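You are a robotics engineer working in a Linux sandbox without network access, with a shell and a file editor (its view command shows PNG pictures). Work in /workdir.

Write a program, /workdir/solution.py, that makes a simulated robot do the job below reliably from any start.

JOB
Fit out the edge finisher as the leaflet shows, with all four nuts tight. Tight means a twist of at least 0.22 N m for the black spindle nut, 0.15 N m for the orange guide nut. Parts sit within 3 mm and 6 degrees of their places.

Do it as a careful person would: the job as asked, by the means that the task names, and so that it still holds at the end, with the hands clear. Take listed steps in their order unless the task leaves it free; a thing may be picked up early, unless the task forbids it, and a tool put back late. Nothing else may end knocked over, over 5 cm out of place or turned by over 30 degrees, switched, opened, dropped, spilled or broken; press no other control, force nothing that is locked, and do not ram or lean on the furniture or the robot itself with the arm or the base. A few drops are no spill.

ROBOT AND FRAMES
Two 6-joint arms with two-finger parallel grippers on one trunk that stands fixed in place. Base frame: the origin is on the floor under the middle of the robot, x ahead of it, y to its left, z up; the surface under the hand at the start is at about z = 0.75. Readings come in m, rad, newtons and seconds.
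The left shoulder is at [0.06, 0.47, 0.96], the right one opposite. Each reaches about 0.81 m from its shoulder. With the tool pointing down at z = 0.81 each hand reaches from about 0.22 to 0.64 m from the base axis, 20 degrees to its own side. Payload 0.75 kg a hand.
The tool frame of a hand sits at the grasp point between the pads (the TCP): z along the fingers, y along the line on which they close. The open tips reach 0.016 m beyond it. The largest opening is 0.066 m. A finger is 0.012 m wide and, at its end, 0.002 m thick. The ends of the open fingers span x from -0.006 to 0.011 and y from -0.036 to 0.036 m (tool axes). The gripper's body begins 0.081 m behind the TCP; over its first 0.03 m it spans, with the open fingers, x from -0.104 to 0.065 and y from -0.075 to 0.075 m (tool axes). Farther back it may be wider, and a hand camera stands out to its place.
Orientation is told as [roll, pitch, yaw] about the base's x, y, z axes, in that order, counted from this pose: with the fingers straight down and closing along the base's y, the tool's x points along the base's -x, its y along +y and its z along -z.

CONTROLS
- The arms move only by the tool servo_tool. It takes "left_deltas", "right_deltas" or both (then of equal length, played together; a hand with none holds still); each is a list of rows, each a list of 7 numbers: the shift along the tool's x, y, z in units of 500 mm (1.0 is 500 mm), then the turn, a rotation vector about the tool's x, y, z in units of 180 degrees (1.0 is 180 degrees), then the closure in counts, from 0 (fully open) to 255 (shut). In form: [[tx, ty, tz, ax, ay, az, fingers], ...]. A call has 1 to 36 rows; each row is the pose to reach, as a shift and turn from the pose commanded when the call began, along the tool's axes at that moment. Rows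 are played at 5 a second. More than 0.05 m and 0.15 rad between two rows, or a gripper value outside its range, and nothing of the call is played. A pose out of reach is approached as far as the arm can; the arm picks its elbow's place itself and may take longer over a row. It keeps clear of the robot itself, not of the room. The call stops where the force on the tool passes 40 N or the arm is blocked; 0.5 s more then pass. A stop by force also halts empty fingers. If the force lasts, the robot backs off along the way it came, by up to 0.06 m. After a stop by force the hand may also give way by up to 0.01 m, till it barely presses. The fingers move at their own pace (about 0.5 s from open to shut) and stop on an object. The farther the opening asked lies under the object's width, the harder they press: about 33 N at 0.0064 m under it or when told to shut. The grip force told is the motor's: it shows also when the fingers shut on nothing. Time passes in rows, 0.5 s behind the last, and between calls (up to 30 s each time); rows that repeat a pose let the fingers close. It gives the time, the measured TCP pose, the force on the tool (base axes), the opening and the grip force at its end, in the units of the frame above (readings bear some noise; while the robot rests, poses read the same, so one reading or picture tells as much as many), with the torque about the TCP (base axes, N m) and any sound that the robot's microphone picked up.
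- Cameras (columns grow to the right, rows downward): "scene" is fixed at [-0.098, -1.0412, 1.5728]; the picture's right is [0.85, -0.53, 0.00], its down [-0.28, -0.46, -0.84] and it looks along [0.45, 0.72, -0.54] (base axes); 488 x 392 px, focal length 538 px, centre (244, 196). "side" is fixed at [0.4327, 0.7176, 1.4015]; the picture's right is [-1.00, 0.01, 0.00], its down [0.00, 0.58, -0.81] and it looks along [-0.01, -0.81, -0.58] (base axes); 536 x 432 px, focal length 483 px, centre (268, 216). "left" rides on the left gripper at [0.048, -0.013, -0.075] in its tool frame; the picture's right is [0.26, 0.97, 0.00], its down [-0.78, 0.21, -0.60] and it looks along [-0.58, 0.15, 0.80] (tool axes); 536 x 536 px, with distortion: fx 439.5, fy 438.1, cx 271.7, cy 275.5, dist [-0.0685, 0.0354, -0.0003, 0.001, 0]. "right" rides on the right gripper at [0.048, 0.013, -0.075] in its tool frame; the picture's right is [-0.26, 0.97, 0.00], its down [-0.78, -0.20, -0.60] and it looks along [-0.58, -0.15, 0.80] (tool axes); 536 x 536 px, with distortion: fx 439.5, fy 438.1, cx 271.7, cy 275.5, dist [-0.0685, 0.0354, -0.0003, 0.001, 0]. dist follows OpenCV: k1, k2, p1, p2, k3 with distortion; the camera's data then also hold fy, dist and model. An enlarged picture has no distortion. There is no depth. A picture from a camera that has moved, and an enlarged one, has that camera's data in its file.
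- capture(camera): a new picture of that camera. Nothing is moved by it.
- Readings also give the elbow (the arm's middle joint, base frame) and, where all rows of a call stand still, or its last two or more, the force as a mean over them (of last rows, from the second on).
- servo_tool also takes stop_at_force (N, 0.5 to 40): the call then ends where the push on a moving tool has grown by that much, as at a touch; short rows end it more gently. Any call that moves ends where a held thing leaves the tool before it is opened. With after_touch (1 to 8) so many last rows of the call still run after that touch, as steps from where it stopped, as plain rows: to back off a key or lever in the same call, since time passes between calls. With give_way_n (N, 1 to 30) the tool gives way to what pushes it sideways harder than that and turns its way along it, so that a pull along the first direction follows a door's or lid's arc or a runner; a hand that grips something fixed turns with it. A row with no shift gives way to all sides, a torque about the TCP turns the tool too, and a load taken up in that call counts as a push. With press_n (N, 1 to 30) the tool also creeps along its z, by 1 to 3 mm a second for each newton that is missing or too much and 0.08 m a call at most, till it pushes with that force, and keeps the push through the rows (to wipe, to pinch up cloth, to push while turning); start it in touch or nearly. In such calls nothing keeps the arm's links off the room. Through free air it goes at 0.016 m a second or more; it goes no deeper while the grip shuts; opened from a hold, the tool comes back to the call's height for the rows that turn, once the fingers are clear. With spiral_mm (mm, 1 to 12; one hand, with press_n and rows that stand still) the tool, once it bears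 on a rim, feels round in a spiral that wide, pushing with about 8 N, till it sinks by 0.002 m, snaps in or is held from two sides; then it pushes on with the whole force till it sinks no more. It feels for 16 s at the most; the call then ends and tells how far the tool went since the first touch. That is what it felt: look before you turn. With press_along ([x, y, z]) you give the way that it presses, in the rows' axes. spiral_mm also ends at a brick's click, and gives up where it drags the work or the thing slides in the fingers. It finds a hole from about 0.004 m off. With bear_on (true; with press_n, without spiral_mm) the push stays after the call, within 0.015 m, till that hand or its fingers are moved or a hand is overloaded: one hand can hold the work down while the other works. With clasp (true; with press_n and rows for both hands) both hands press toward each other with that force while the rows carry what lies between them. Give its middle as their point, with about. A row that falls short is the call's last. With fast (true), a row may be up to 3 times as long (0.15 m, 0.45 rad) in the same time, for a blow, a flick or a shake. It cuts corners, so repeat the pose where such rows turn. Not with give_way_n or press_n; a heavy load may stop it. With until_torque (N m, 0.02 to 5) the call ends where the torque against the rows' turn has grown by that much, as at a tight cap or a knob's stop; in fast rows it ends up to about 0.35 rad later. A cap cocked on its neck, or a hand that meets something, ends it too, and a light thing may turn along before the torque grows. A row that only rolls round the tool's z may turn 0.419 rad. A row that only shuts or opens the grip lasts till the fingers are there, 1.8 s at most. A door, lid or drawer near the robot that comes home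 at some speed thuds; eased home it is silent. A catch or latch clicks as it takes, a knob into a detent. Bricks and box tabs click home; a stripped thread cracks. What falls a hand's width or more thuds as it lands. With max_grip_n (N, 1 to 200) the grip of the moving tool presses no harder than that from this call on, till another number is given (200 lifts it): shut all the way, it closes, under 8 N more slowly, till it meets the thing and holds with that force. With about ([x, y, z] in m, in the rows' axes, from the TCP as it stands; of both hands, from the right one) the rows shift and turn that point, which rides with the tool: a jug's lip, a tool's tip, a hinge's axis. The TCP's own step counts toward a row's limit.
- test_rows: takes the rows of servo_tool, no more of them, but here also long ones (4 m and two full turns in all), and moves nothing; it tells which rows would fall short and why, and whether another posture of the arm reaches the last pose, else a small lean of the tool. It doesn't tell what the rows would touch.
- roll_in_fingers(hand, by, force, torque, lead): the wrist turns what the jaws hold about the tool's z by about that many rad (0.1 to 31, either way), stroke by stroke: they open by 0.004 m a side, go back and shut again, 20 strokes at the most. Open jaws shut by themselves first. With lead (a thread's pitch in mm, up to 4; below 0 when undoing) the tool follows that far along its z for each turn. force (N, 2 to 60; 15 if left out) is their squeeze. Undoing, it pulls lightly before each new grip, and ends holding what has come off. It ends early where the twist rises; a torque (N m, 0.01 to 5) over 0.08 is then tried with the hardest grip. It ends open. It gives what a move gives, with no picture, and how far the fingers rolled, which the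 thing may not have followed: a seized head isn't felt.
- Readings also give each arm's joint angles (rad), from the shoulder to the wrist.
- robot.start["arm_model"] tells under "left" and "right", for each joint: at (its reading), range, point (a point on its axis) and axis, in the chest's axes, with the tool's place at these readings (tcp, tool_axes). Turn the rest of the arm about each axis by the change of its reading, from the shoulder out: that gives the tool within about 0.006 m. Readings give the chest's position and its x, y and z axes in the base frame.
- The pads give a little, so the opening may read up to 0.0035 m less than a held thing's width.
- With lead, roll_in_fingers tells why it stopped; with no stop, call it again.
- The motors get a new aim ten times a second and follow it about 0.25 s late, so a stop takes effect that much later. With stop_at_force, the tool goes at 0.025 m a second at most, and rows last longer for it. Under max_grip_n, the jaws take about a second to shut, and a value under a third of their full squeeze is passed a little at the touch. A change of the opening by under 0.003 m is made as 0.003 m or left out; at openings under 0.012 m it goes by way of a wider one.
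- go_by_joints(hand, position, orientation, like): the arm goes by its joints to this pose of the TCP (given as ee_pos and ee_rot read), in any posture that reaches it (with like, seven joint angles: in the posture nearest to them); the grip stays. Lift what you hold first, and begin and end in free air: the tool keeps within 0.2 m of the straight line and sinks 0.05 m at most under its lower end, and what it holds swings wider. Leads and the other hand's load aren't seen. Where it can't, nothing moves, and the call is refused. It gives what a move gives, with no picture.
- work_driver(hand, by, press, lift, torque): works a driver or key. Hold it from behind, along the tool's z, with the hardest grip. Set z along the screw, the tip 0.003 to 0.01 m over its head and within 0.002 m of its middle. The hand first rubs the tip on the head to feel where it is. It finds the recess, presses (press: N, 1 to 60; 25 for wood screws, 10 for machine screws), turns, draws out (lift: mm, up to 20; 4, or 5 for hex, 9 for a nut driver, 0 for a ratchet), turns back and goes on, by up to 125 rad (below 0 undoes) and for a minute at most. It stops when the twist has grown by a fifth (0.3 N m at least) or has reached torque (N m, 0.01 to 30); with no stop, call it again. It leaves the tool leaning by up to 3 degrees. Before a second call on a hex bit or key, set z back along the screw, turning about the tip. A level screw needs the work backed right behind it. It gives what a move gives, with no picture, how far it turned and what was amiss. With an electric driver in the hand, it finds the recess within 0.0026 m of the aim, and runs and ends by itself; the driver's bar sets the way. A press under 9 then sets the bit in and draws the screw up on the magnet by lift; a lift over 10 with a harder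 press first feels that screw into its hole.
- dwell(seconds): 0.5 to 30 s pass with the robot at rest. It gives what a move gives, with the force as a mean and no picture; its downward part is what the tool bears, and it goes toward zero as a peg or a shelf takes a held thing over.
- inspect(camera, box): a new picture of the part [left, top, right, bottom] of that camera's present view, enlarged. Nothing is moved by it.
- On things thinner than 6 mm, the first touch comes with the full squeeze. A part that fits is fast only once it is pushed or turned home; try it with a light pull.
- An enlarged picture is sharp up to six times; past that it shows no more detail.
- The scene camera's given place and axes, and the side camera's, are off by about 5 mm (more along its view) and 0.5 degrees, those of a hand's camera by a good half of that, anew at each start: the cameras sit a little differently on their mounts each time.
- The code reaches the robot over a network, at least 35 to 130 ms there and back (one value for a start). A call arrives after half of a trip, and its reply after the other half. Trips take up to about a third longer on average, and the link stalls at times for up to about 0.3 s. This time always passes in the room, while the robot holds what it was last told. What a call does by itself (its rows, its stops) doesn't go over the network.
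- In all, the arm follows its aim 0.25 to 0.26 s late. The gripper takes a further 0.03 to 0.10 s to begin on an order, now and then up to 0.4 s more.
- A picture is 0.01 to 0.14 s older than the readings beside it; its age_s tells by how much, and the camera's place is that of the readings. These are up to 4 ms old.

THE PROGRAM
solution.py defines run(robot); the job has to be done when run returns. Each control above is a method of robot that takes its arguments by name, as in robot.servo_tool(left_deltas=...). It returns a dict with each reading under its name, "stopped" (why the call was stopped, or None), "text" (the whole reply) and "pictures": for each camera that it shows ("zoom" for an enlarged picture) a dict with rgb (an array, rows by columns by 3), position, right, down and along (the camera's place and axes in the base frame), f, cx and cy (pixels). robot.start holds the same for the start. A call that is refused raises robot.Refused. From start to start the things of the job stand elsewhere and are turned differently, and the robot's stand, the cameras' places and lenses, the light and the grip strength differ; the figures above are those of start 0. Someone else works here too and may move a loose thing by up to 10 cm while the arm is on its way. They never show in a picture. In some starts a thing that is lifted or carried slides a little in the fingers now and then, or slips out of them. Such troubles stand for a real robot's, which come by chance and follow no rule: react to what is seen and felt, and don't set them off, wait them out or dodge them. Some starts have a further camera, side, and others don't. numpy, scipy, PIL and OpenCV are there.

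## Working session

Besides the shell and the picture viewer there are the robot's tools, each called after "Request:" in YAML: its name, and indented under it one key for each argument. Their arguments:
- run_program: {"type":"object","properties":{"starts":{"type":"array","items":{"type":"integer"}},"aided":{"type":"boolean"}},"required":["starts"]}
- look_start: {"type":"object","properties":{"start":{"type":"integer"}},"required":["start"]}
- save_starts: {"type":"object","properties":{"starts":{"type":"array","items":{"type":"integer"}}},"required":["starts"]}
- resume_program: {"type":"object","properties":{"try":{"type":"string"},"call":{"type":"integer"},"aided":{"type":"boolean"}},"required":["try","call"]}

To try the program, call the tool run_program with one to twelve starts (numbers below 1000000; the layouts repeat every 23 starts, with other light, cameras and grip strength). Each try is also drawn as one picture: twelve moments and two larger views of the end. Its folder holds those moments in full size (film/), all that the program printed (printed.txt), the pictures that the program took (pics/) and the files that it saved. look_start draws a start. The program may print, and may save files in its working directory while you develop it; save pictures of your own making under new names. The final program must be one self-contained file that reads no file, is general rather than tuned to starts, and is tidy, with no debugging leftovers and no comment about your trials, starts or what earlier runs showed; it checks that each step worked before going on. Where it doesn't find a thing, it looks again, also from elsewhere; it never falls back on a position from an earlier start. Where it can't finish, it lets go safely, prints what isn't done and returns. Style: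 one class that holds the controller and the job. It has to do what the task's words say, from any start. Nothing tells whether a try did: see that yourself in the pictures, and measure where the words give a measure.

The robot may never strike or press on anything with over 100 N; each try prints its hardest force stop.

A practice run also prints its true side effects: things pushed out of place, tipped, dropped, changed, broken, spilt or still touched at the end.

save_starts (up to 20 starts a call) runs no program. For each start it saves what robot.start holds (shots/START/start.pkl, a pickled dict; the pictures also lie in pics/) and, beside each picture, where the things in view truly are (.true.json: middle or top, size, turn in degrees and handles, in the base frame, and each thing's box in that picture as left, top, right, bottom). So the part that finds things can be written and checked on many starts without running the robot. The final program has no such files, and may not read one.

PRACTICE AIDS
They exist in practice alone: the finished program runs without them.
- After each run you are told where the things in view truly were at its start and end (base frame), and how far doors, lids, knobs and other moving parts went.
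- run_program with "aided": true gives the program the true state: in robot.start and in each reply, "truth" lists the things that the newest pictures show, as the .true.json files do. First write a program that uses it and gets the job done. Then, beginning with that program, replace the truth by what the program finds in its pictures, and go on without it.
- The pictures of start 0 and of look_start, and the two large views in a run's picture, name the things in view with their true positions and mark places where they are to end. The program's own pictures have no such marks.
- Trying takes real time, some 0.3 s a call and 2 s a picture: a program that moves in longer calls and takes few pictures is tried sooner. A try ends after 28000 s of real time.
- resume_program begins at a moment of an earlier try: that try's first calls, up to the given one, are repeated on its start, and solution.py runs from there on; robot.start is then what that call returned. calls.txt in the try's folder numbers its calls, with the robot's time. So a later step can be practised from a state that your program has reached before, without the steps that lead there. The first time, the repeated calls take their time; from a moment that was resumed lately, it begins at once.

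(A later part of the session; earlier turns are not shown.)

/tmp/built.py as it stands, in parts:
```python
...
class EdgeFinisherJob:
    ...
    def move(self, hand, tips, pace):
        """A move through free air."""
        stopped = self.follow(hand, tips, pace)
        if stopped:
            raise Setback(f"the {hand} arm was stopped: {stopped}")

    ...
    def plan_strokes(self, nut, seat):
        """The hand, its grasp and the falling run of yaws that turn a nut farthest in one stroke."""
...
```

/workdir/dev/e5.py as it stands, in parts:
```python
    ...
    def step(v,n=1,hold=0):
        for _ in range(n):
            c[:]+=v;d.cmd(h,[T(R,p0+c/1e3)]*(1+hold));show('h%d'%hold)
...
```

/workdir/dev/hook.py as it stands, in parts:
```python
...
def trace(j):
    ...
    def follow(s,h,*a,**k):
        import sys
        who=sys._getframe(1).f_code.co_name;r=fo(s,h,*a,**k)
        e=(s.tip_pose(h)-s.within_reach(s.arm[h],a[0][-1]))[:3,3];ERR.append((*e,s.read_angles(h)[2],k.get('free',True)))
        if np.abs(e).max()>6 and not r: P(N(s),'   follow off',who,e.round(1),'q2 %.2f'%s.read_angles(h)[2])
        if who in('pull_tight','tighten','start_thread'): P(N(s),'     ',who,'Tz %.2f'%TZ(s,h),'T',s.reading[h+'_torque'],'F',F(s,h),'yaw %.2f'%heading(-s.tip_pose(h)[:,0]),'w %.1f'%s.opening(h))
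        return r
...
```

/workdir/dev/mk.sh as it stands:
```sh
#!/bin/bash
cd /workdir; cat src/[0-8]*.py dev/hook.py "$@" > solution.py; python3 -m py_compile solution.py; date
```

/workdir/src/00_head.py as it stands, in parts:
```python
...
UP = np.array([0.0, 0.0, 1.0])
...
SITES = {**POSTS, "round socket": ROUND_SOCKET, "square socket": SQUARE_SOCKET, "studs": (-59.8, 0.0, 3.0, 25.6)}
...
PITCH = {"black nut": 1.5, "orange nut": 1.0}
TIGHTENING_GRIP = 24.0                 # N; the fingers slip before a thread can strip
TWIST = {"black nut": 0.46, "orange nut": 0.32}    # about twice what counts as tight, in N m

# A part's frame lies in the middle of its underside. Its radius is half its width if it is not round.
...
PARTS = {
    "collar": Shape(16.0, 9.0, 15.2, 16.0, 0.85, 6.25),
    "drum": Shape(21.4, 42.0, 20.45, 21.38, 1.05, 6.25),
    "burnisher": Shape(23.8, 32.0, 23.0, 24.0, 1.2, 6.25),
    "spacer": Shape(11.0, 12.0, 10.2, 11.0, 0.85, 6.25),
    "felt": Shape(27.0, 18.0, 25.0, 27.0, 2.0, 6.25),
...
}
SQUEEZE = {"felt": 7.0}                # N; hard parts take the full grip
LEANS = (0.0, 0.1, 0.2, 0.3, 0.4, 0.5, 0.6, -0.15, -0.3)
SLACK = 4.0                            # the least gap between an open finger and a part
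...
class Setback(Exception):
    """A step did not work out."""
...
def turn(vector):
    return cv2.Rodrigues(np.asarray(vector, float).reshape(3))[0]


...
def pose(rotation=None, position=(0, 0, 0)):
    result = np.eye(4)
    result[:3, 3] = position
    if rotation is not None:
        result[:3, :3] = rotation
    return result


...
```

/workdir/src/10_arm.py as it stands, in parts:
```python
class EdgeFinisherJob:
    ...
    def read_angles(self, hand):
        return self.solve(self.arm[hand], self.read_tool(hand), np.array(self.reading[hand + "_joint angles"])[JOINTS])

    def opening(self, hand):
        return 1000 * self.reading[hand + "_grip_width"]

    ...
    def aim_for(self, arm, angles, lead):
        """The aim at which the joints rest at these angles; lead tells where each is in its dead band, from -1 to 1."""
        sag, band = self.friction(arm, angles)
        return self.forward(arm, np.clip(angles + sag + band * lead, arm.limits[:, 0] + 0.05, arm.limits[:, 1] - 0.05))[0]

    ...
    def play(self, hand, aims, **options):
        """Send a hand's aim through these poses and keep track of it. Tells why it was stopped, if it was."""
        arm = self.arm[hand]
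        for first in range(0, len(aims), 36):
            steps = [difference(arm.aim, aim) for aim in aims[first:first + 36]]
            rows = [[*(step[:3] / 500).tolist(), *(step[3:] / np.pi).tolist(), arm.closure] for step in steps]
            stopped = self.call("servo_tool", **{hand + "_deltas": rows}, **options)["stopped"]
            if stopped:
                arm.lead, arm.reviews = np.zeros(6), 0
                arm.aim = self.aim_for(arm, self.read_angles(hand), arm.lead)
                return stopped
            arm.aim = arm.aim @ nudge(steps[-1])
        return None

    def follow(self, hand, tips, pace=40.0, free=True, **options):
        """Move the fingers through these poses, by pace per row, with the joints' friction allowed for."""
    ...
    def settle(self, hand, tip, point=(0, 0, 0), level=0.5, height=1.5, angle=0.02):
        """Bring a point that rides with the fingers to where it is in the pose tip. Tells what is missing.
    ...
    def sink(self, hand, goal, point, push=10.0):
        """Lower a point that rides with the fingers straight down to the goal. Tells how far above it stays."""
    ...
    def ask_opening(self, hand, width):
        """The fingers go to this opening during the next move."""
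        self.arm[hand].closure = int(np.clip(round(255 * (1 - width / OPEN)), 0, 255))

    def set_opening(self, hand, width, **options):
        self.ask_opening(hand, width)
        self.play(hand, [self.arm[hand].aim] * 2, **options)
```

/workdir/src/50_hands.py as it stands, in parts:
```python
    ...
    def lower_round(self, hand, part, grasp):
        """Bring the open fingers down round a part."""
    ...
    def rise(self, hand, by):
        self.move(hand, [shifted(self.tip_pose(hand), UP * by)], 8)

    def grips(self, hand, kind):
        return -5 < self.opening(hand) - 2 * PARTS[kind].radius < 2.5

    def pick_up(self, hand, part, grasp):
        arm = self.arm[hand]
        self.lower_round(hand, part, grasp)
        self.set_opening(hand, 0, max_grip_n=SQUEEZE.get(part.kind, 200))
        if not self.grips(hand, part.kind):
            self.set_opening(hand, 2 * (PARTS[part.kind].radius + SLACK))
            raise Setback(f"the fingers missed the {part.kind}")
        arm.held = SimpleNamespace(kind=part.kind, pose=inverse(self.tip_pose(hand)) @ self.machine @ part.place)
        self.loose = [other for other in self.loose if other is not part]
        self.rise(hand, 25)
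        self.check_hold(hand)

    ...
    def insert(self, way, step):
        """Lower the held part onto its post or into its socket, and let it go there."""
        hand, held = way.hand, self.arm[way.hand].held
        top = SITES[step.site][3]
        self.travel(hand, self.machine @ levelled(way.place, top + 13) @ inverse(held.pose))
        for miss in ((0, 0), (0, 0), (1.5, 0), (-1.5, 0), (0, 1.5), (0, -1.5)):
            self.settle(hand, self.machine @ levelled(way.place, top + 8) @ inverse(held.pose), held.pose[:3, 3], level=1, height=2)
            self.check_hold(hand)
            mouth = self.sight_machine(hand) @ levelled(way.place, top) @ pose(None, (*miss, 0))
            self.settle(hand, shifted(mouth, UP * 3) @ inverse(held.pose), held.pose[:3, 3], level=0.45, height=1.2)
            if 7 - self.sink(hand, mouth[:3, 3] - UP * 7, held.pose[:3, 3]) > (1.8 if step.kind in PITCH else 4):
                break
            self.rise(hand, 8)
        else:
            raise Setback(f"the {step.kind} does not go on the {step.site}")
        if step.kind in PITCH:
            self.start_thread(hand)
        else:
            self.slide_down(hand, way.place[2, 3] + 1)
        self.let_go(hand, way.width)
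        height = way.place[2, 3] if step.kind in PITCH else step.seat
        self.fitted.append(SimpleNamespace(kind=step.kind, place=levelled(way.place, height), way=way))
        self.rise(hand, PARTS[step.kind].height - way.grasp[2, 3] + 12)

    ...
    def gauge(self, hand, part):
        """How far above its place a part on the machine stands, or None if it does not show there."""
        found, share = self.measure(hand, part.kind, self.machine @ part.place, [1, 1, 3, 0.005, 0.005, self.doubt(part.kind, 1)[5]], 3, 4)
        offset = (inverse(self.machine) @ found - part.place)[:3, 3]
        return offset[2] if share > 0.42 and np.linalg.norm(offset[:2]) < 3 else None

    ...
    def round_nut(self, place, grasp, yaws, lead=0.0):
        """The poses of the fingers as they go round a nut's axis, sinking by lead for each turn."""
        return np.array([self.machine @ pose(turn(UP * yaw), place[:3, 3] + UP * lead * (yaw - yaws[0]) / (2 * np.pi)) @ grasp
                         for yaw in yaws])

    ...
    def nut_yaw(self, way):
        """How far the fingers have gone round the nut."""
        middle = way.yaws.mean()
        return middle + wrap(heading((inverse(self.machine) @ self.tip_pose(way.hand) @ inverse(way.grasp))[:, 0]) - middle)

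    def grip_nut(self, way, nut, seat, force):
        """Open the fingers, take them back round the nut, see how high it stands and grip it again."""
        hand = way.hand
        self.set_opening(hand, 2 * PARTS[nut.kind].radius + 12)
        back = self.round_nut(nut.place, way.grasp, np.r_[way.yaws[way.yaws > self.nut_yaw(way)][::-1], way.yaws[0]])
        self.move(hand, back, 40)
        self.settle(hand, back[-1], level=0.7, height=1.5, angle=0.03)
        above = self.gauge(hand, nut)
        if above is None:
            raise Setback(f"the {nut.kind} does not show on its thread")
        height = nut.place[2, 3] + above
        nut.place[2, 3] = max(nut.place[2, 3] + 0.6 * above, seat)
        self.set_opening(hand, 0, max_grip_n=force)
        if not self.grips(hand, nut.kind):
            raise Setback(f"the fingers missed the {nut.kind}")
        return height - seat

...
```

```bash
cd /workdir && for d in runs/026_start* runs/032_start* runs/033_start* runs/037_start*; do echo $d $(stat -c '%y' $d/solution.py | cut -c12-19) $(stat -c '%y' $d/film.png | cut -c12-19) $(stat -c '%y' $d/o.txt 2>/dev/null| cut -c12-19) $(stat -c '%w' $d/o.txt 2>/dev/null| cut -c12-19) $(wc -l < $d/calls.txt) $(tail -1 $d/calls.txt | cut -c1-60); done; grep -n "gauge\|stopped" runs/037_start4/o.txt | sed -n 12,75p | cut -c1-175
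```

```text
runs/026_start0 16:17:45 00:00:00 16:20:19 16:17:51 98 98 128.5 s servo_tool
runs/026_start1 16:17:47 00:00:00 16:20:20 16:17:52 98 98 133.9 s servo_tool
runs/026_start10 16:17:47 00:00:00 16:20:19 16:17:53 98 98 128.6 s servo_tool
runs/026_start11 16:17:36 00:00:00 16:19:58 16:17:37 98 98 133.3 s servo_tool
runs/026_start2 16:17:36 00:00:00 16:19:59 16:17:37 98 98 133.2 s servo_tool
runs/026_start3 16:17:59 00:00:00 16:20:27 16:18:06 98 98 129.5 s servo_tool
runs/026_start4 16:17:58 00:00:00 16:20:23 16:18:04 98 98 131.2 s servo_tool
runs/026_start5 16:17:35 00:00:00 16:20:02 16:17:37 98 98 131.7 s servo_tool
runs/026_start6 16:17:34 00:00:00 16:19:59 16:17:35 98 98 130.3 s servo_tool
runs/026_start7 16:17:59 00:00:00 16:20:18 16:18:06 32 32 64.4 s capture
runs/026_start8 16:17:46 00:00:00 16:20:20 16:17:53 98 98 128.2 s servo_tool
runs/026_start9 16:18:01 00:00:00 16:20:26 16:18:07 98 98 131.4 s servo_tool
runs/032_start1 17:11:29 00:00:00 17:13:50 17:11:31 154 154 250.0 s inspect
runs/032_start3 17:11:30 00:00:00 17:13:47 17:11:31 166 166 255.2 s inspect
runs/032_start9 17:11:30 00:00:00 17:13:38 17:11:31 151 151 232.2 s inspect
runs/033_start4 17:36:34 00:00:00 17:41:46 17:36:35 608 608 809.7 s servo_tool
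runs/037_start4 18:05:01 00:00:00 19:07:02 18:05:02 5098 5098 7026.3 s capture
58:#747    gauge d [ 0.  -0.5 -0.1] [-0.3 -0.  -0. ] share 0.80 at [11.8 49.6 61.4] tilt [0.2 0.2] w 46.4 ([0.457, 0.06, 0.871], 5.0, 0)
76:#769    gauge d [ 0.1 -0.2  0.2] [-0.1 -0.1 -0. ] share 0.81 at [12.1 49.9 61.6] tilt [0.1 0.1] w 46.1 ([0.457, 0.06, 0.871], -12.0, 0)
78:#777    gauge d [ 0.2 -0.5 -0.1] [-0.1  0.   0. ] share 0.82 at [11.9 49.5 60.2] tilt [0.1 0. ] w 46.4 ([0.457, 0.06, 0.87], 72.0, 0)
79:#780    !! stopped in row 3 (left hand): the torque grew by the amount asked; the commanded pose is now the measured one None
81:#788    gauge d [ 0.  -0.3 -0.1] [-0.2 -0.2  0. ] share 0.77 at [12.  49.8 59.9] tilt [0.  0.2] w 46.5 ([0.457, 0.06, 0.87], -67.0, 0)
153:#842    !! stopped in row 2 (left hand): the force on the tool passed its limit at 40 N (the readings are from after the stop); the commanded pose is now the measured one 
155:#843    !! stopped in row 2 (left hand): the force on the tool passed its limit at 40 N (the readings are from after the stop); the commanded pose is now the measured one 
157:#844    !! stopped in row 2 (left hand): the force on the tool passed its limit at 40 N (the readings are from after the stop); the commanded pose is now the measured one 
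174:#895    gauge d [ 0.1  0.2 -1.6] [-0.1 -0.1 -0. ] share 0.78 at [ 12.1 -49.8  88.4] tilt [-0.2  0. ] w 46.3 ([0.457, -0.04, 0.899], -14.0, 0)
176:#902    gauge d [ 0.1  0.6 -0.4] [-0.1  0.1  0. ] share 0.77 at [ 11.8 -49.6  88. ] tilt [0.  0.1] w 46.5 ([0.457, -0.04, 0.898], -162.0, 0)
178:#908    gauge d [-0.2  0.6 -0.2] [-0.1  0.   0. ] share 0.75 at [ 11.6 -49.8  87.4] tilt [-0.1  0.1] w 46.5 ([0.457, -0.04, 0.897], 48.0, 0)
180:#914    gauge d [-0.1  0.2 -0.1] [-0.2  0.1  0. ] share 0.74 at [ 12.  -50.   86.7] tilt [-0.1  0.2] w 46.5 ([0.457, -0.04, 0.897], -102.0, 0)
182:#921    gauge d [-0.   0.2 -0.2] [-0.2  0.  -0. ] share 0.75 at [ 12.  -49.9  85.9] tilt [-0.1  0.1] w 46.5 ([0.457, -0.04, 0.896], 109.0, 0)
184:#927    gauge d [0.1 0.3 0.1] [-0.1 -0.   0. ] share 0.73 at [ 12.  -49.8  85.5] tilt [-0.1  0.1] w 46.5 ([0.457, -0.04, 0.895], -42.0, 0)
186:#932    gauge d [ 0.1  0.4 -0. ] [-0.1  0.  -0.1] share 0.70 at [ 12.  -49.7  84.8] tilt [-0.1  0.1] w 46.5 ([0.457, -0.04, 0.895], 168.0, 0)
188:#937    gauge d [ 0.1  0.6 -0. ] [-0.1 -0.  -0. ] share 0.73 at [ 11.8 -49.5  84.1] tilt [-0.1 -0. ] w 46.5 ([0.457, -0.04, 0.894], 18.0, 0)
190:#949    gauge d [ 0.3  0.5 -0.1] [-0.1  0.  -0. ] share 0.73 at [ 12.  -49.5  83.5] tilt [-0.1  0.1] w 46.5 ([0.457, -0.04, 0.894], -132.0, 0)
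191:#951    !! stopped in row 4 (right hand): the torque grew by the amount asked; the commanded pose is now the measured one None
193:#956    gauge d [0.  0.2 0. ] [-0.1  0.  -0. ] share 0.74 at [ 12.1 -49.9  83.5] tilt [-0.1  0.1] w 46.5 ([0.457, -0.04, 0.894], -143.0, 0)
195:#962    gauge d [ 0.   0.5 -0. ] [-0.1 -0.1 -0. ] share 0.75 at [ 11.8 -49.6  82.8] tilt [-0.1  0. ] w 46.5 ([0.457, -0.04, 0.893], 78.0, 0)
197:#967    gauge d [-0.1  0.2  0.2] [-0.1  0.1  0. ] share 0.71 at [ 12.  -49.9  82.4] tilt [-0.   0.1] w 46.5 ([0.457, -0.04, 0.892], -72.0, 0)
199:#972    gauge d [-0.1 -0.   0.2] [-0.1  0.  -0. ] share 0.74 at [ 12.2 -50.1  81.9] tilt [-0.   0.1] w 46.5 ([0.457, -0.04, 0.892], 138.0, 0)
201:#977    gauge d [0.  0.2 0. ] [-0.2  0.  -0. ] share 0.77 at [ 12.  -49.8  81.2] tilt [-0.1  0.1] w 46.5 ([0.457, -0.04, 0.891], -11.0, 0)
203:#983    gauge d [ 0.   0.4 -0. ] [-0.1  0.   0. ] share 0.75 at [ 12.  -49.7  80.6] tilt [-0.1  0.1] w 46.5 ([0.457, -0.04, 0.89], -162.0, 0)
205:#989    gauge d [-0.   0.4 -0. ] [-0.2  0.  -0. ] share 0.73 at [ 11.9 -49.8  80. ] tilt [-0.1  0.2] w 46.5 ([0.457, -0.04, 0.89], 50.0, 0)
207:#995    gauge d [-0.1  0.2 -0.1] [-0.3  0.1 -0. ] share 0.74 at [ 12.  -49.9  79.9] tilt [-0.1  0.2] w 46.3 ([0.457, -0.04, 0.89], -27.0, 0)
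209:#1000    gauge d [-0.1  0.3 -0.2] [-0.3 -0.  -0. ] share 0.74 at [ 11.9 -49.9  79.8] tilt [-0.2  0.1] w 46.1 ([0.457, -0.04, 0.89], -30.0, 0)
297:#1092    gauge d [ 0.   0.1 -0.1] [-0.3 -0.  -0.1] share 0.75 at [ 12.2 -49.9  79.9] tilt [-0.2  0.2] w 46.0 ([0.457, -0.04, 0.89], -54.0, 0)
299:#1097    gauge d [-0.1  0.3 -0.4] [-0.2 -0.  -0. ] share 0.75 at [ 11.9 -49.8  79.6] tilt [-0.2  0.1] w 46.0 ([0.457, -0.04, 0.89], -65.0, 0)
387:#1189    gauge d [-0.1  0.3 -0.3] [-0.2  0.  -0. ] share 0.72 at [ 11.9 -49.9  79.7] tilt [-0.1  0.2] w 46.3 ([0.457, -0.04, 0.89], -73.0, 0)
389:#1196    gauge d [ 0.4  0.4 -0.1] [-0.1  0.  -0. ] share 0.74 at [ 12.2 -49.4  79.9] tilt [-0.1  0.1] w 46.5 ([0.457, -0.04, 0.89], -73.0, 0)
477:#1288    gauge d [ 0.   0.2 -0.1] [-0.2  0.1  0. ] share 0.75 at [ 12.1 -49.9  79.9] tilt [-0.1  0.2] w 46.3 ([0.457, -0.04, 0.89], -73.0, 0)
479:#1293    gauge d [-0.1  0.3 -0.2] [-0.2  0.  -0. ] share 0.77 at [ 11.9 -49.9  79.8] tilt [-0.1  0.1] w 46.5 ([0.457, -0.04, 0.89], -73.0, 0)
567:#1386    gauge d [ 0.   0.3 -0.1] [-0.2  0.  -0. ] share 0.74 at [ 12.  -49.8  79.9] tilt [-0.1  0.2] w 46.3 ([0.457, -0.04, 0.89], -73.0, 0)
569:#1393    gauge d [-0.1  0.3 -0.2] [-0.1 -0.   0.1] share 0.75 at [ 11.9 -49.9  79.8] tilt [-0.1  0.1] w 46.5 ([0.457, -0.04, 0.89], -73.0, 0)
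657:#1486    gauge d [ 0.1  0.2 -0.2] [-0.2  0.1 -0.1] share 0.74 at [ 12.1 -49.8  79.8] tilt [-0.1  0.2] w 46.3 ([0.457, -0.04, 0.89], -73.0, 0)
659:#1491    gauge d [-0.   0.5 -0.4] [-0.2  0.  -0.1] share 0.74 at [ 11.8 -49.7  79.6] tilt [-0.1  0.1] w 46.5 ([0.457, -0.04, 0.89], -73.0, 0)
747:#1584    gauge d [-0.3  0.4 -0.6] [-0.2  0.  -0. ] share 0.74 at [ 11.7 -49.9  79.4] tilt [-0.1  0.1] w 46.3 ([0.457, -0.04, 0.889], -73.0, 0)
749:#1591    gauge d [-0.1  0.3 -0.6] [-0.1 -0.  -0. ] share 0.72 at [ 11.9 -49.9  79.4] tilt [-0.1  0.1] w 46.5 ([0.457, -0.04, 0.889], -73.0, 0)
837:#1682    gauge d [ 0.1  0.4 -0.8] [-0.2 -0.   0. ] share 0.74 at [ 11.9 -49.7  79.2] tilt [-0.1  0.1] w 46.4 ([0.457, -0.04, 0.889], -73.0, 0)
838:#1684    !! stopped in row 3 (right hand): the torque grew by the amount asked; the commanded pose is now the measured one None
840:#1688    gauge d [ 0.2  0.5 -0.7] [-0.2  0.  -0.1] share 0.73 at [ 11.9 -49.6  79.3] tilt [-0.1  0.1] w 45.9 ([0.457, -0.04, 0.889], -69.0, 0)
928:#1780    gauge d [-0.1  0.2 -0.8] [-0.1 -0.  -0. ] share 0.76 at [ 12.  -49.9  79.2] tilt [-0.1  0.1] w 46.4 ([0.457, -0.04, 0.889], -73.0, 0)
930:#1785    gauge d [ 0.1  0.4 -0.7] [-0.2 -0.  -0.1] share 0.73 at [ 11.9 -49.7  79.3] tilt [-0.1  0.1] w 46.5 ([0.457, -0.04, 0.889], -73.0, 0)
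1018:#1876    gauge d [ 0.1  0.3 -0.7] [-0.2  0.  -0. ] share 0.74 at [ 12.  -49.7  79.3] tilt [-0.1  0.1] w 46.4 ([0.457, -0.04, 0.889], -73.0, 0)
1020:#1882    gauge d [ 0.  -0.1 -0.8] [-0.2  0.  -0.1] share 0.74 at [ 12.3 -50.   79.2] tilt [-0.2  0.2] w 46.5 ([0.457, -0.04, 0.889], -73.0, 0)
1108:#1974    gauge d [-0.1  0.2 -0.8] [-0.1 -0.  -0.1] share 0.74 at [ 12.  -49.9  79.2] tilt [-0.1  0.1] w 46.3 ([0.457, -0.04, 0.889], -73.0, 0)
1111:#1979    gauge d [ 0.   0.2 -0.6] [-0.1  0.   0. ] share 0.74 at [ 12.1 -49.8  79.4] tilt [-0.1  0.1] w 46.3 ([0.457, -0.04, 0.889], -73.0, 0)
1199:#2071    gauge d [ 0.   0.4 -0.7] [-0.2  0.   0. ] share 0.75 at [ 11.9 -49.7  79.3] tilt [-0.1  0.1] w 46.4 ([0.457, -0.04, 0.889], -73.0, 0)
1201:#2078    gauge d [ 0.2  0.4 -0.8] [-0.2 -0.  -0. ] share 0.73 at [ 12.1 -49.6  79.2] tilt [-0.2  0.2] w 46.4 ([0.457, -0.04, 0.889], -73.0, 0)
1289:#2169    gauge d [ 0.   0.4 -0.7] [-0.1  0.   0. ] share 0.76 at [ 11.9 -49.7  79.3] tilt [-0.1  0.1] w 46.4 ([0.457, -0.04, 0.889], -73.0, 0)
1291:#2175    gauge d [ 0.2  0.3 -0.7] [-0.1 -0.   0. ] share 0.74 at [ 12.1 -49.6  79.3] tilt [-0.1  0.1] w 46.5 ([0.457, -0.04, 0.889], -73.0, 0)
1379:#2269    gauge d [-0.1  0.2 -0.6] [-0.2  0.  -0. ] share 0.76 at [ 11.9 -50.   79.4] tilt [-0.1  0.1] w 46.4 ([0.457, -0.04, 0.889], -73.0, 0)
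1381:#2278    gauge d [-0.   0.4 -0.4] [-0.2  0.  -0. ] share 0.73 at [ 11.9 -49.8  79.6] tilt [-0.1  0.1] w 46.5 ([0.457, -0.04, 0.889], -73.0, 0)
1474:#2470    gauge d [ 0.   0.5 -0.6] [-0.2  0.1  0. ] share 0.74 at [ 11.9 -49.7  79.4] tilt [-0.1  0.2] w 46.1 ([0.457, -0.04, 0.889], -73.0, 0)
1476:#2476    gauge d [ 0.   0.2 -0.3] [-0.2  0.1 -0.1] share 0.73 at [ 12.1 -49.8  79.7] tilt [-0.2  0.2] w 45.8 ([0.457, -0.04, 0.889], -73.0, 0)
1478:#2484    gauge d [ 0.1  0.3 -0.4] [-0.2  0.1  0. ] share 0.75 at [ 12.  -49.8  79.6] tilt [-0.1  0.2] w 45.8 ([0.457, -0.04, 0.889], -73.0, 0)
1573:#2587    gauge d [ 0.   0.3 -0.5] [-0.2  0.1 -0.1] share 0.72 at [ 12.  -49.8  79.5] tilt [-0.1  0.2] w 46.3 ([0.457, -0.04, 0.889], -73.0, 0)
1575:#2592    gauge d [-0.   0.5 -0.7] [-0.2  0.1  0. ] share 0.74 at [ 11.8 -49.7  79.3] tilt [-0.1  0.2] w 45.8 ([0.457, -0.04, 0.889], -73.0, 0)
1670:#2691    gauge d [-0.1  0.2 -0.7] [-0.2  0.1  0. ] share 0.75 at [ 12.  -49.9  79.3] tilt [-0.1  0.2] w 46.3 ([0.457, -0.04, 0.889], -73.0, 0)
1672:#2706    gauge d [-0.   0.2 -0.6] [-0.2  0.1 -0. ] share 0.73 at [ 12.  -49.9  79.4] tilt [-0.1  0.2] w 45.8 ([0.457, -0.04, 0.889], -73.0, 0)
1767:#2807    gauge d [-0.1  0.3 -0.7] [-0.2  0.1 -0. ] share 0.73 at [ 11.8 -49.9  79.3] tilt [-0.1  0.2] w 46.3 ([0.457, -0.04, 0.889], -73.0, 0)
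1769:#2815    gauge d [-0.1  0.1 -0.7] [-0.2  0.1 -0. ] share 0.73 at [ 12.1 -50.   79.3] tilt [-0.1  0.2] w 45.8 ([0.457, -0.04, 0.889], -73.0, 0)
1864:#2914    gauge d [ 0.2  0.3 -0.6] [-0.2  0.1  0. ] share 0.74 at [ 12.1 -49.7  79.4] tilt [-0.1  0.2] w 46.3 ([0.457, -0.04, 0.889], -73.0, 0)
```

```bash
cd /workdir && cat src/20_fit.py
```

```text
    # -------------------------------------------------------------------------------------- pictures

    @staticmethod
    def given_pose(picture):
        axes = np.array([picture["right"], picture["down"], picture["along"]], float).T
        return pose(Rotation.from_matrix(axes).as_matrix(), 1000 * np.array(picture["position"]))

    def look(self, hand):
        """Take a picture with a hand's camera and prepare it for finding edges."""
        return self.make_view(hand, self.call("capture", camera=hand)["pictures"][hand])

    def look_closely(self, hand, point, radius):
        """An enlarged picture of what lies round a point, given in the camera's frame."""
        plain = SimpleNamespace(picture=self.robot.start["pictures"][hand])
        size = plain.picture["rgb"].shape[0]
        half = int(np.clip(plain.picture["f"] * radius / point[2], size / 10, size / 2))
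        left, top = np.clip(self.pixels(plain, point) - half, 0, size - 2 * half).astype(int).tolist()
        reply = self.call("inspect", camera=hand, box=[left, top, left + 2 * half, top + 2 * half])
        return self.make_view(hand, reply["pictures"]["zoom"])

    def make_view(self, hand, picture):
        rgb = picture["rgb"].astype("f4")
        red, green, blue = cv2.split(rgb)
        pale = 0.7 * blue + 0.3 * green - 0.6 * np.maximum(red - blue, 0)
        lifted = 16 * np.sqrt(rgb + 6)
        grey = lifted.mean(2, keepdims=True)
        channels = cv2.GaussianBlur(np.dstack([pale, 0.58 * grey + 1.2 * (lifted - grey)]), (0, 0), 0.7)
        arm = self.arm[hand]
        view = SimpleNamespace(picture=picture, rgb=rgb, channels=channels, hand=hand, angles=self.read_angles(hand),
                               tool=self.given_pose(picture) @ inverse(arm.mount))
        view.camera = self.camera_pose(arm, view.tool, view.angles)
        view.blocked = self.finger_mask(view, self.opening(hand))
        return view

    @staticmethod
    def pixels(view, points):
        """Where points, given in the camera's frame, lie in the picture."""
        picture = view.picture
        flat = points[..., :2] / np.maximum(points[..., 2:], 1.0)
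        if "dist" in picture:
            k1, k2, p1, p2, k3 = picture["dist"]
            x, y = flat[..., 0], flat[..., 1]
            r2 = np.minimum(x * x + y * y, 1.5)
            gain = 1 + r2 * (k1 + r2 * (k2 + r2 * k3))
            flat = np.stack([x * gain + 2 * p1 * x * y + p2 * (r2 + 2 * x * x),
                             y * gain + 2 * p2 * x * y + p1 * (r2 + 2 * y * y)], -1)
        return flat * (picture["f"], picture.get("fy", picture["f"])) + (picture["cx"] - 0.5, picture["cy"] - 0.5)

    @staticmethod
    def in_sight(view, points, pixels):
        height, width = view.blocked.shape
        inside = (points[..., 2] > 15) & (pixels.min(-1) > 3) & (pixels[..., 0] < width - 4) & (pixels[..., 1] < height - 4)
        at = np.where(inside[..., None], pixels, 0).astype(int)
        return inside & ~view.blocked[at[..., 1], at[..., 0]]

    def project_edges(self, view, relative, points, tangents):
        """Edge points in the camera's frame, their pixels and their outward normals in the picture."""
        seen = apply(relative, points)
        pixels = self.pixels(view, seen)
        step = self.pixels(view, apply(relative, points + 0.1 * tangents)) - pixels
        step /= np.linalg.norm(step, axis=1)[:, None] + 1e-12
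        return seen, pixels, np.stack([-step[:, 1], step[:, 0]], 1)

    @staticmethod
    def scan(view, pixels, normals, polarity, span):
        """Offsets and strengths of the edges that cross each normal."""
        offsets = np.arange(-span - 1, span + 1.1, 0.5)
        line = pixels[:, None] + offsets[None, :, None] * normals[:, None]
        across = normals[:, None, ::-1] * (1, -1)
        profile = sum(sample(view.channels, line + k * across) for k in (-1, 0, 1)) / 3
        drop = profile[:, :-2] - profile[:, 2:]
        slope = np.where(polarity[:, None] == 0, np.linalg.norm(drop[..., 1:], axis=2), drop[..., 0] * polarity[:, None])
        before, here, after = slope[:, :-2], slope[:, 1:-1], slope[:, 2:]
        peak = (here > before) & (here >= after) & (here > 2.5)
        fine = 0.25 * (before - after) / np.minimum(before - 2 * here + after, -1e-6)
        return offsets[2:-2] + np.where(peak, fine, 0), np.where(peak, here / (np.abs(here) + 10), 0)

    def seek(self, view, edges, guess, shifts, grain):
        """Score shifts of a thing, given in its own axes, by the contrast across its edges."""
        smooth = cv2.GaussianBlur(view.channels[..., 1:], (0, 0), grain)
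        across, down = (cv2.Sobel(smooth, cv2.CV_32F, *order) * (grain / 4) for order in ((1, 0), (0, 1)))
        tensor = np.dstack([(across * across).sum(2), 2 * (across * down).sum(2), (down * down).sum(2)])
        points, tangents, _ = edges(inverse(guess)[:3, 3])
        seen, _, normals = self.project_edges(view, guess, points, tangents)
        seen = seen + (shifts @ guess[:3, :3].T)[:, None]
        pixels = self.pixels(view, seen)
        squares = np.stack([normals[:, 0] ** 2, normals[:, 0] * normals[:, 1], normals[:, 1] ** 2], 1)
        contrast = np.sqrt(np.maximum((sample(tensor, pixels) * squares).sum(2), 0))
        return np.where(self.in_sight(view, seen, pixels), contrast / (contrast + 12), 0.15).mean(1)

    def fit_edges(self, view, edges, guess, spread, span, start=None):
        """Fit a thing's pose in the camera's frame to the picture.

        edges(eye) gives its edge points as seen from a place in its own frame; spread is the doubt in
        the guess, as six deviations or as a covariance, in its own axes.
        """
        prior = np.diag(1 / np.square(spread)) if np.ndim(spread) == 1 else np.linalg.inv(spread)
        fit = SimpleNamespace(pose=guess if start is None else start, support=0.0, share=0.0, information=0 * prior)
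        for limit in [s for s in (30, 16, 9, 5) if s <= span] + [3, 2.5]:
            blur = 0.42 * limit if limit > 5 else 0.27 * limit
            points, tangents, polarity = edges(inverse(fit.pose)[:3, 3])
            seen, pixels, normals = self.project_edges(view, fit.pose, points, tangents)
            use = self.in_sight(view, seen, pixels)
            if use.sum() < 8:
                fit.support = fit.share = 0.0
                break
            points, pixels, normals = points[use], pixels[use], normals[use]
            offsets, strengths = self.scan(view, pixels, normals, polarity[use], limit)
            for _ in range(4):
                seen = apply(fit.pose, points)
                now = self.pixels(view, seen)
                gaps = offsets - ((now - pixels) * normals).sum(1)[:, None]
                votes = strengths * np.exp(-0.5 * (gaps / blur) ** 2)
                total = votes.sum(1)
                weights, residuals = total / (total + 0.08), (votes * gaps).sum(1) / (total + 1e-9)
                rate = np.stack([((self.pixels(view, seen + 0.01 * axis) - now) * normals).sum(1) / 0.01
                                 for axis in fit.pose[:3, :3].T], 1)
                rate = np.hstack([rate, np.cross(points, rate)])
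                fit.information = rate.T @ (rate * weights[:, None]) / blur ** 2
                pull = rate.T @ (weights * residuals) / blur ** 2 - prior @ difference(guess, fit.pose)
                fit.pose = fit.pose @ nudge(np.linalg.solve(fit.information + prior, pull))
            fit.support, fit.share = weights.sum(), weights.mean()
        return fit

    # --------------------------------------------------------------------------------------- fingers

    @staticmethod
    def finger_corners(width, side, rise):
        """The inner and outer corners of a finger's cross-section, this far above its end."""
        inner, outer = side * (width / 2 + 0.098 * rise), side * (width / 2 + 2.2 + 0.426 * rise)
        return np.array([[4.9 + 0.357 * rise, inner, -rise], [-4.9 - 0.357 * rise, inner, -rise],
                         [-4.9 - 0.205 * rise, outer, -rise], [4.9 + 0.205 * rise, outer, -rise]])

    def finger_mask(self, view, width):
        mask = np.zeros(view.rgb.shape[:2], "u1")
        for side in (1, -1):
            corners = np.vstack([self.finger_corners(width, side, rise) for rise in range(0, 61, 10)])
            pixels = self.pixels(view, apply(self.arm[view.hand].tip, corners))
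            cv2.fillConvexPoly(mask, cv2.convexHull(pixels.astype("i4")), 1)
        return cv2.dilate(mask, np.ones((9, 9), "u1")) > 0

    def finger_edges(self, width):
        edges = []
        for side in (1, -1):
            end, low, high = (self.finger_corners(width, side, rise) for rise in (0, 30, 45))
            for a, b, count in ((end[0], end[1], 6), (end[1], high[1], 24), (low[3], end[3], 24)):
                edges.append((segment(*(a, b)[::side], count), 0))
        return gather(edges)

    def find_fingers(self, hand):
        """Learn from their outlines where the fingers are in front of the camera."""
        arm = self.arm[hand]
        view = self.look(hand)
        arm.mount = inverse(self.read_tool(hand)) @ self.given_pose(view.picture)
        view.blocked[:] = False
        edges = self.finger_edges(self.opening(hand))
        guess = inverse(arm.mount) @ pose(None, TIP)
        dark = cv2.GaussianBlur(np.log(view.rgb.max(2) + 10), (0, 0), 1.5)
        shifts = np.stack(np.meshgrid(*[np.arange(-8, 8.1, 1.0)] * 3), -1).reshape(-1, 3)
        seen, _, normals = self.project_edges(view, guess, *edges[:2])
        pixels = self.pixels(view, seen + shifts[:, None])
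        contrast = np.clip(sample(dark, pixels + 5 * normals) - sample(dark, pixels - 5 * normals), -0.5, 0.8).mean(1)
        fit = self.fit_edges(view, lambda eye: edges, guess, [4, 4, 4, 0.005, 0.005, 0.005], 9,
                             shifted(guess, shifts[contrast.argmax()]))
        if fit.share > 0.6:
            arm.tip = fit.pose
        return fit.share > 0.6

    # --------------------------------------------------------------------------------------- machine

    def machine_edges(self, eye):
        """The edges of the machine that show from this place in its frame."""
        x, y = PLATE
        corners = [(x, -y, 0), (x, y, 0), (-x, y, 0), (-x, -y, 0)]
        groups = [[(segment(corners[i], corners[(i + 1) % 4], 40 if i % 2 else 60), 1) for i in range(4)]]
        solids = [None]
        for px, py, radius, height in POSTS.values():
            foot, first, _, second = cylinder_outline(eye, (px, py), radius - 0.1, 0, height - 1, 4)
            groups.append([(foot, -1), (first, 0), (second, 0)])
            solids.append(((px, py), radius + 2, 0, height + 1))
        *centre, radius, height = ROUND_SOCKET
        groups.append([(edge, -1) for edge in cylinder_outline(eye, centre, radius, 0, height, 18)])
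        solids.append((centre, radius + 2, 0, height + 1))
        *centre, half, height = SQUARE_SOCKET
        groups.append([(edge, -1) for edge in box_outline(eye, centre, half, 0, height, 4)[0]])
        solids.append((centre, 1.3 * half + 2, 0, height + 1))
        points, tangents, polarity = gather(sum(groups, []))
        owner = np.concatenate([np.full(sum(len(e[0]) for e, _ in group), i) for i, group in enumerate(groups)])
        shows = np.ones(len(points), bool)
        for i, solid in enumerate(solids):
            if solid:
                shows &= (owner == i) | ~hidden(points, eye, *solid)
        shows &= ~self.behind_parts(points, eye, self.fitted + self.parts_in_hand())
        return points[shows], tangents[shows], polarity[shows]

    def behind_parts(self, points, eye, parts):
        covered = np.zeros(len(points), bool)
        for part in parts:
            for centre, radius, low, high in self.cylinders(part.kind, part.place):
                covered |= hidden(points, eye, centre, radius + 2, low - 1, high + 1)
        return covered

    def parts_in_hand(self):
        return [SimpleNamespace(kind=arm.held.kind, place=inverse(self.machine) @ self.tip_pose(hand) @ arm.held.pose)
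                for hand, arm in self.arm.items() if arm.held]

    @staticmethod
    def cylinders(kind, place):
        """Upright cylinders that together cover a part."""
        radius, height = PARTS[kind][:2]
        spots = np.linspace(-1, 1, 15) * (GUIDE_HALF_LENGTH - 6) if kind == "guide" else [0]
        radius *= {"guide": 1.15, "wax": 1.35}.get(kind, 1)
        return [(apply(place, (x, 0, 0))[:2], radius, place[2, 3], place[2, 3] + height) for x in spots]

    def spot_machine(self, view):
        """Places where the picture shows a plain pale plate of the machine's size, the likeliest first."""
        cell = 4.0
        xs, ys = np.arange(150, 800, cell), np.arange(-450, 450, cell)
        grid = np.stack([*np.meshgrid(xs, ys, indexing="ij"), np.full((len(xs), len(ys)), TABLE + PLATE_HEIGHT)], -1)
        seen = apply(inverse(view.camera), grid)
        pixels = self.pixels(view, seen)
        red, green, blue = cv2.split(sample(view.rgb, pixels) + 1)
        lit = self.in_sight(view, seen, pixels) & (green > 60)
        if lit.sum() < 2000:
            return
        wood = np.percentile((blue / red)[lit], 15)
        pale = lit * ((blue / red > 1.38 * wood) & (red / green > 0.85)) - 0.7 * (lit & (blue / red < 1.2 * wood))
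        a, b = np.meshgrid(*[np.arange(-45, 46) * cell] * 2, indexing="ij")
        yaws, scores = np.radians(np.arange(-30, 31, 3)), []
        for yaw in yaws:
            margin = np.maximum(np.abs(a * np.cos(yaw) + b * np.sin(yaw)) - PLATE[0],
                                np.abs(b * np.cos(yaw) - a * np.sin(yaw)) - PLATE[1])
            inside, band = margin < 0, (margin >= 0) & (margin < 24)
            kernel = inside / inside.sum() - band / band.sum()
            scores.append(cv2.filter2D(pale, -1, kernel, borderType=cv2.BORDER_CONSTANT))
        scores = np.where(grid[..., 0] < REACH + 30, scores, -np.inf)
        for _ in range(3):
            k, i, j = np.unravel_index(scores.argmax(), scores.shape)
            scores[:, np.linalg.norm(grid - grid[i, j], axis=2) < 60] = -np.inf
            yield pose(turn(UP * yaws[k]), grid[i, j])

    def find_machine(self):
        """Look down from one place after another until the machine's edges fit a picture."""
        for x, y, yaw in ((360, 130, -0.2), (340, 20, 0.0), (430, 250, -0.9), (430, 60, -1.2)):
            for hand, arm in self.arm.items():
                self.follow(hand, [pose(attitude(arm.side * yaw, -0.3), (x, arm.side * y, LOOKOUT_HEIGHT))])
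                self.find_fingers(hand)
                view = self.look(hand)
                self.park(hand)
                for guess in self.spot_machine(view):
                    fit = self.search_machine(view, guess)
                    if fit.share > 0.7 and fit.support > 130:
                        found = view.camera @ fit.pose
                        self.machine = pose(turn(UP * heading(found[:, 0])), [*found[:2, 3], TABLE + PLATE_HEIGHT])
                        return
        raise Setback("the machine is not to be seen")

    def search_machine(self, view, machine):
        """Fit the machine in a picture whose camera pose is still some degrees in doubt."""
        guess = inverse(view.camera) @ machine
        smooth = cv2.GaussianBlur(view.channels[..., 0], (0, 0), 3)
        slopes = np.dstack([cv2.Sobel(smooth, cv2.CV_32F, *order) / 8 for order in ((1, 0), (0, 1))])
        points, tangents, polarity = self.machine_edges(inverse(guess)[:3, 3])
        tilts = np.stack(np.meshgrid(*[np.arange(-0.2, 0.201, 0.01)] * 2, [0]), -1).reshape(-1, 3)
        tilts = Rotation.from_rotvec(tilts).as_matrix()
        starts = []
        for roll in np.arange(-0.15, 0.151, 0.03):
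            rolled = pose(turn(UP * roll)) @ guess
            seen, _, normals = self.project_edges(view, rolled, points, tangents)
            seen = seen @ tilts.transpose(0, 2, 1)
            pixels = self.pixels(view, seen)
            drop = -(sample(slopes, pixels) * normals).sum(2) * polarity
            score = (np.tanh(drop / 4) * self.in_sight(view, seen, pixels)).sum(1)
            starts.append((score.max(), pose(tilts[score.argmax()]) @ rolled))
        starts.sort(key=lambda start: -start[0])
        fits = [self.fit_edges(view, self.machine_edges, guess, [50, 50, 50, 0.1, 0.1, 0.1], 16, start)
                for _, start in starts[:5]]
        return max(fits, key=lambda fit: fit.support)

    def calibrate(self):
        """Fit the arms' errors and the machine's place to all pictures of the machine so far."""
        arm_spread = np.r_[[2.0] * 3, [0.012] * 2, 0.02, 0.02, 0.02, 0.04, 0.04, 0.05, [3.0] * 3, [0.007] * 3]
        prior = 1 / np.r_[arm_spread, arm_spread, 50, 50, 0.5, 0.2] ** 2
        floor = np.diag(np.r_[[0.3] * 3, [0.001] * 3] ** 2)
        for _ in range(3):
            values = np.r_[self.arm["left"].errors, self.arm["right"].errors,
                           0, 0, self.machine[2, 3] - TABLE - PLATE_HEIGHT, 0]
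            normal, pull = np.diag(prior), -prior * values
            for sighting in self.sightings:
                arm = self.arm[sighting.hand]
                camera = self.camera_pose(arm, sighting.tool, sighting.angles)
                _, axes, points = self.forward(arm, sighting.angles)
                centre, rotation = self.machine[:3, 3], self.machine[:3, :3]
                turns = [(axis, points[0]) for axis in np.eye(3)[:2]] + list(zip(axes, points))
                rates = [np.r_[axis, 0, 0, 0] for axis in np.eye(3)]
                rates += [np.r_[np.cross(axis, centre - point), axis] for axis, point in turns]
                rates += [np.r_[axis, 0, 0, 0] for axis in camera[:3, :3].T]
                rates += [np.r_[np.cross(axis, centre - camera[:3, 3]), axis] for axis in camera[:3, :3].T]
                rate = np.zeros((len(prior), 6))
                first = 17 * HANDS.index(sighting.hand)
                rate[first:first + 17], rate[34:] = rates, -np.eye(6)[[0, 1, 2, 5]]
                rate = np.hstack([rate[:, :3] @ rotation, rate[:, 3:] @ rotation]).T
                error = -difference(self.machine, camera @ sighting.fit.pose)
                weight = np.linalg.inv(np.linalg.inv(sighting.fit.information + 1e-6 * np.eye(6)) + floor)
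                sighting.misfit = error @ weight @ error
                weight /= 1 + sighting.misfit / 40 if sighting.weighed else 1
                normal += rate.T @ weight @ rate
                pull += rate.T @ weight @ error
            step = np.linalg.solve(normal, pull)
            self.arm["left"].errors += step[:17]
            self.arm["right"].errors += step[17:34]
            self.machine = pose(turn(UP * step[37]) @ self.machine[:3, :3], self.machine[:3, 3] + step[34:37])
        for sighting in self.sightings:
            sighting.weighed = True

    def note_sighting(self, view, fit):
        self.sightings.append(SimpleNamespace(hand=view.hand, tool=view.tool, angles=view.angles, fit=fit, weighed=False))
        self.calibrate()
        view.camera = self.camera_pose(self.arm[view.hand], view.tool, view.angles)

    def viewpoint(self, hand, target, yaw, lean, height):
        """The fingers' pose at this height from which the camera has the target ahead of their ends."""
        camera = pose(attitude(yaw, lean)) @ inverse(self.arm[hand].tip)
        ray = camera[:3, :3] @ (0, -0.2, 1)
        position = np.asarray(target) + ray * (height + camera[2, 3] - target[2]) / ray[2] - camera[:3, 3]
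        return pose(attitude(yaw, lean), position)

    def learn_arm(self, hand):
        """Look at the machine from several postures to learn where the hand truly is."""
        arm = self.arm[hand]
        fingers_found, good = False, 0
        for yaw, lean, height in ((0.5, 0.0, 1010), (0.0, 0.0, 1000), (1.1, 0.1, 1000), (1.65, 0.15, 980), (0.8, -0.2, 975),
                                  (0.4, 0.35, 945), (-0.45, 0.15, 980), (0.75, 0.15, 950), (1.2, 0.35, 960)):
            self.follow(hand, [self.viewpoint(hand, self.machine[:3, 3], -arm.side * yaw, lean, height)])
            self.call("dwell", seconds=0.5)
            fingers_found = fingers_found or self.find_fingers(hand)
            view = self.look(hand)
            if good < 2:
                fit = self.search_machine(view, self.machine)
            else:
                fit = self.fit_edges(view, self.machine_edges, inverse(view.camera) @ self.machine, [8, 8, 8, 0.03, 0.03, 0.03], 16)
            if fit.share > 0.6 and fit.support > 70:
                self.note_sighting(view, fit)
                good += 1
        self.park(hand)
        if good < 4 or not fingers_found:
            raise Setback(f"the {hand} hand's camera does not make out the machine and the fingers")
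```

```bash
cd /workdir && cp -r src /tmp/src_037 && python - <<'E'
import re
p='src/50_hands.py';s=open(p).read()
i=s.index('    def grip_nut(')
s=s[:i]+'''    def regrip(self, way, nut, seat):
        """Open the fingers and take them back round the nut. Tells how far above its seat that still is."""
        hand = way.hand
        self.set_opening(hand, 2 * PARTS[nut.kind].radius + 12)
        back = self.round_nut(nut.place, way.grasp, np.r_[way.yaws[way.yaws > self.nut_yaw(way)][::-1], way.yaws[0]])
        self.move(hand, back, 40)
        self.settle(hand, back[-1], level=0.8, height=1.6, angle=0.03)
        above = self.gauge(hand, nut)
        if above is None:
            raise Setback(f"the {nut.kind} does not show on its thread")
        height = nut.place[2, 3] + above
        nut.place[2, 3] = max(nut.place[2, 3] + 0.7 * above, seat)
        return height - seat

    def stroke(self, way, nut, yaws, grip, twist):
        """Grip the nut and turn it through these yaws. Tells whether it has resisted with this twist."""
        pitch = PITCH[nut.kind]
        self.set_opening(way.hand, 0, max_grip_n=grip)
        if not self.grips(way.hand, nut.kind):
            raise Setback(f"the fingers missed the {nut.kind}")
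        stopped = self.follow(way.hand, self.round_nut(nut.place, way.grasp, yaws, pitch), free=False, until_torque=twist)
        nut.place[2, 3] -= pitch * (yaws[0] - self.nut_yaw(way)) / (2 * np.pi)
        return "torque" in (stopped or "")

    def tighten(self, step):
        """Run the nut down with a light grip, then turn it slowly with the full one till it has twice shown tight."""
        nut, pitch = self.fitted[-1], PITCH[step.kind]
        way = self.plan_strokes(nut, step.seat)
        first, last = way.yaws[[0, -1]]
        self.ask_opening(way.hand, 2 * PARTS[nut.kind].radius + 12)
        self.lower_round(way.hand, SimpleNamespace(kind=nut.kind, place=pose(turn(UP * first), nut.place[:3, 3])), way.grasp)
        resisted, tight = False, 0
        for _ in range(int(2 * np.pi * ((SITES[step.site][3] - step.seat) / pitch + 2) / min(first - last, 3.5)) + 4):
            gap = self.regrip(way, nut, step.seat)
            if gap < 0.9 or resisted:
                resisted = self.stroke(way, nut, np.arange(first, max(last, first - 1.6), -0.05), FULL_GRIP, TWIST[nut.kind])
                tight = tight + 1 if resisted and gap < 1.8 else 0
            else:
                resisted = self.stroke(way, nut, way.yaws[way.yaws > first - 2 * np.pi * (gap - 0.3) / pitch], 12, 0.12)
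            if tight == 2:
                self.set_opening(way.hand, 2 * PARTS[nut.kind].radius + 12)
                return self.rise(way.hand, 30)
        raise Setback(f"the {step.kind} on the {step.site} does not get tight")
'''
s=s.replace("SQUEEZE.get(part.kind, 200)","SQUEEZE.get(part.kind, FULL_GRIP)")
s=s.replace("return -5 < self.opening(hand) - 2 * PARTS[kind].radius < 2.5","return (-9 if kind in SQUEEZE else -5) < self.opening(hand) - 2 * PARTS[kind].radius < 2.5")
s=s.replace('''            if 7 - self.sink(hand, mouth[:3, 3] - UP * 7, held.pose[:3, 3]) > (1.8 if step.kind in PITCH else 4):''',
'''            depth, enough = (4.5, 1.8) if step.kind in PITCH else (7, 4)
            if depth - self.sink(hand, mouth[:3, 3] - UP * depth, held.pose[:3, 3]) > enough:''')
open(p,'w').write(s)
p='src/00_head.py';s=open(p).read()
s=s.replace('''TIGHTENING_GRIP = 24.0                 # N; the fingers slip before a thread can strip
TWIST = {"black nut": 0.46, "orange nut": 0.32}    # about twice what counts as tight, in N m
''','''TWIST = {"black nut": 0.32, "orange nut": 0.22}    # N m; about half as much again as counts as tight
''')
s=s.replace('''SQUEEZE = {"felt": 7.0}                # N; hard parts take the full grip
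''','''FULL_GRIP = 200.0                      # N, as a limit on the squeeze
SQUEEZE = {"felt": 7.0}                # the limit for what is soft
''')
open(p,'w').write(s)
p='src/10_arm.py';s=open(p).read()
s=s.replace('''                arm.lead, arm.reviews = np.zeros(6), 0
                arm.aim = self.aim_for(arm, self.read_angles(hand), arm.lead)
''','''                arm.lead, arm.reviews = np.zeros(6), 0
                arm.aim = self.aim_for(arm, self.read_angles(hand), arm.lead)
''')
open(p,'w').write(s)
p='dev/hook.py';s=open(p).read()
s=s.replace("if who in('pull_tight','tighten','start_thread')","if who in('stroke','start_thread')")
open(p,'w').write(s)
E
grep -n "stopped in\|follow off" runs/037_start4/o.txt | grep -A2 "stopped in" | head -30; cat dev/dump.py; cat dev/mk.sh
```

```text
56:#741    !! stopped in row 10 (left hand): the torque grew by the amount asked; the commanded pose is now the measured one None
79:#780    !! stopped in row 3 (left hand): the torque grew by the amount asked; the commanded pose is now the measured one None
119:#827    follow off pull_tight [6.  2.2 1.2] q2 0.78
121:#828    follow off pull_tight [7.  2.1 0.7] q2 0.78
--
153:#842    !! stopped in row 2 (left hand): the force on the tool passed its limit at 40 N (the readings are from after the stop); the commanded pose is now the measured one None
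155:#843    !! stopped in row 2 (left hand): the force on the tool passed its limit at 40 N (the readings are from after the stop); the commanded pose is now the measured one None
157:#844    !! stopped in row 2 (left hand): the force on the tool passed its limit at 40 N (the readings are from after the stop); the commanded pose is now the measured one None
160:#845    follow off pull_tight [14.3 -0.7  1.5] q2 0.75
162:#847    follow off move [-3.3  3.3 -7.2] q2 0.89
--
191:#951    !! stopped in row 4 (right hand): the torque grew by the amount asked; the commanded pose is now the measured one None
838:#1684    !! stopped in row 3 (right hand): the torque grew by the amount asked; the commanded pose is now the measured one None
1109:#1976    follow off tighten [-8.8  4.9 -0.6] q2 0.63
2156:#3240    !! stopped in row 19 (right hand): the torque grew by the amount asked; the commanded pose is now the measured one None
2658:#3793    follow off pull_tight [-1.9  6.3 -1.7] q2 0.74
2661:#3794    follow off pull_tight [-1.7  6.9 -1.7] q2 0.76
--
2713:#3946    !! stopped in row 13 (left hand): the torque grew by the amount asked; the commanded pose is now the measured one None
2761:#4000    follow off pull_tight [6.3 0.8 0.2] q2 1.45
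2763:#4001    follow off pull_tight [6.3 0.6 0.5] q2 1.44
from off import *
name,hand,a,b=sys.argv[1],sys.argv[2],int(sys.argv[3]),int(sys.argv[4])
import re
BASE=int(re.findall(r'BASE=(\d+)',open(rdir(name)+'/solution.py').read())[-1])
L=runlog(name);j=EdgeFinisherJob.__new__(EdgeFinisherJob);j.__dict__.update(runstate(name))
for i in range(a-BASE,min(b+1-BASE,len(L))):
    n,k,r=L[i]
    if n!='servo_tool' or hand+'_deltas' not in k: print(i+BASE,n);continue
    j.reading=r;t=inverse(j.machine)@j.tip_pose(hand);d=np.array(k[hand+'_deltas'])
    Rw=j.read_tool(hand)[:3,:3]
    print(i+BASE,'n',len(d),'cmd',(Rw@d[-1,:3]*500).round(1),(d[-1,3:6]*180).round(1),int(d[-1,6]),'tip',t[:3,3].round(1),'lean %.2f yaw %.2f'%(np.arccos(-t[2,2]),heading(-t[:,0])),'F',np.round(r[hand+'_ft_force']),'T',r[hand+'_torque'],'w %.1f'%j.opening(hand),'q',np.array(r[hand+'_joint angles'])[JOINTS],r.get('stopped') or '')
#!/bin/bash
cd /workdir; cat src/[0-8]*.py dev/hook.py "$@" > solution.py; python3 -m py_compile solution.py; date
```

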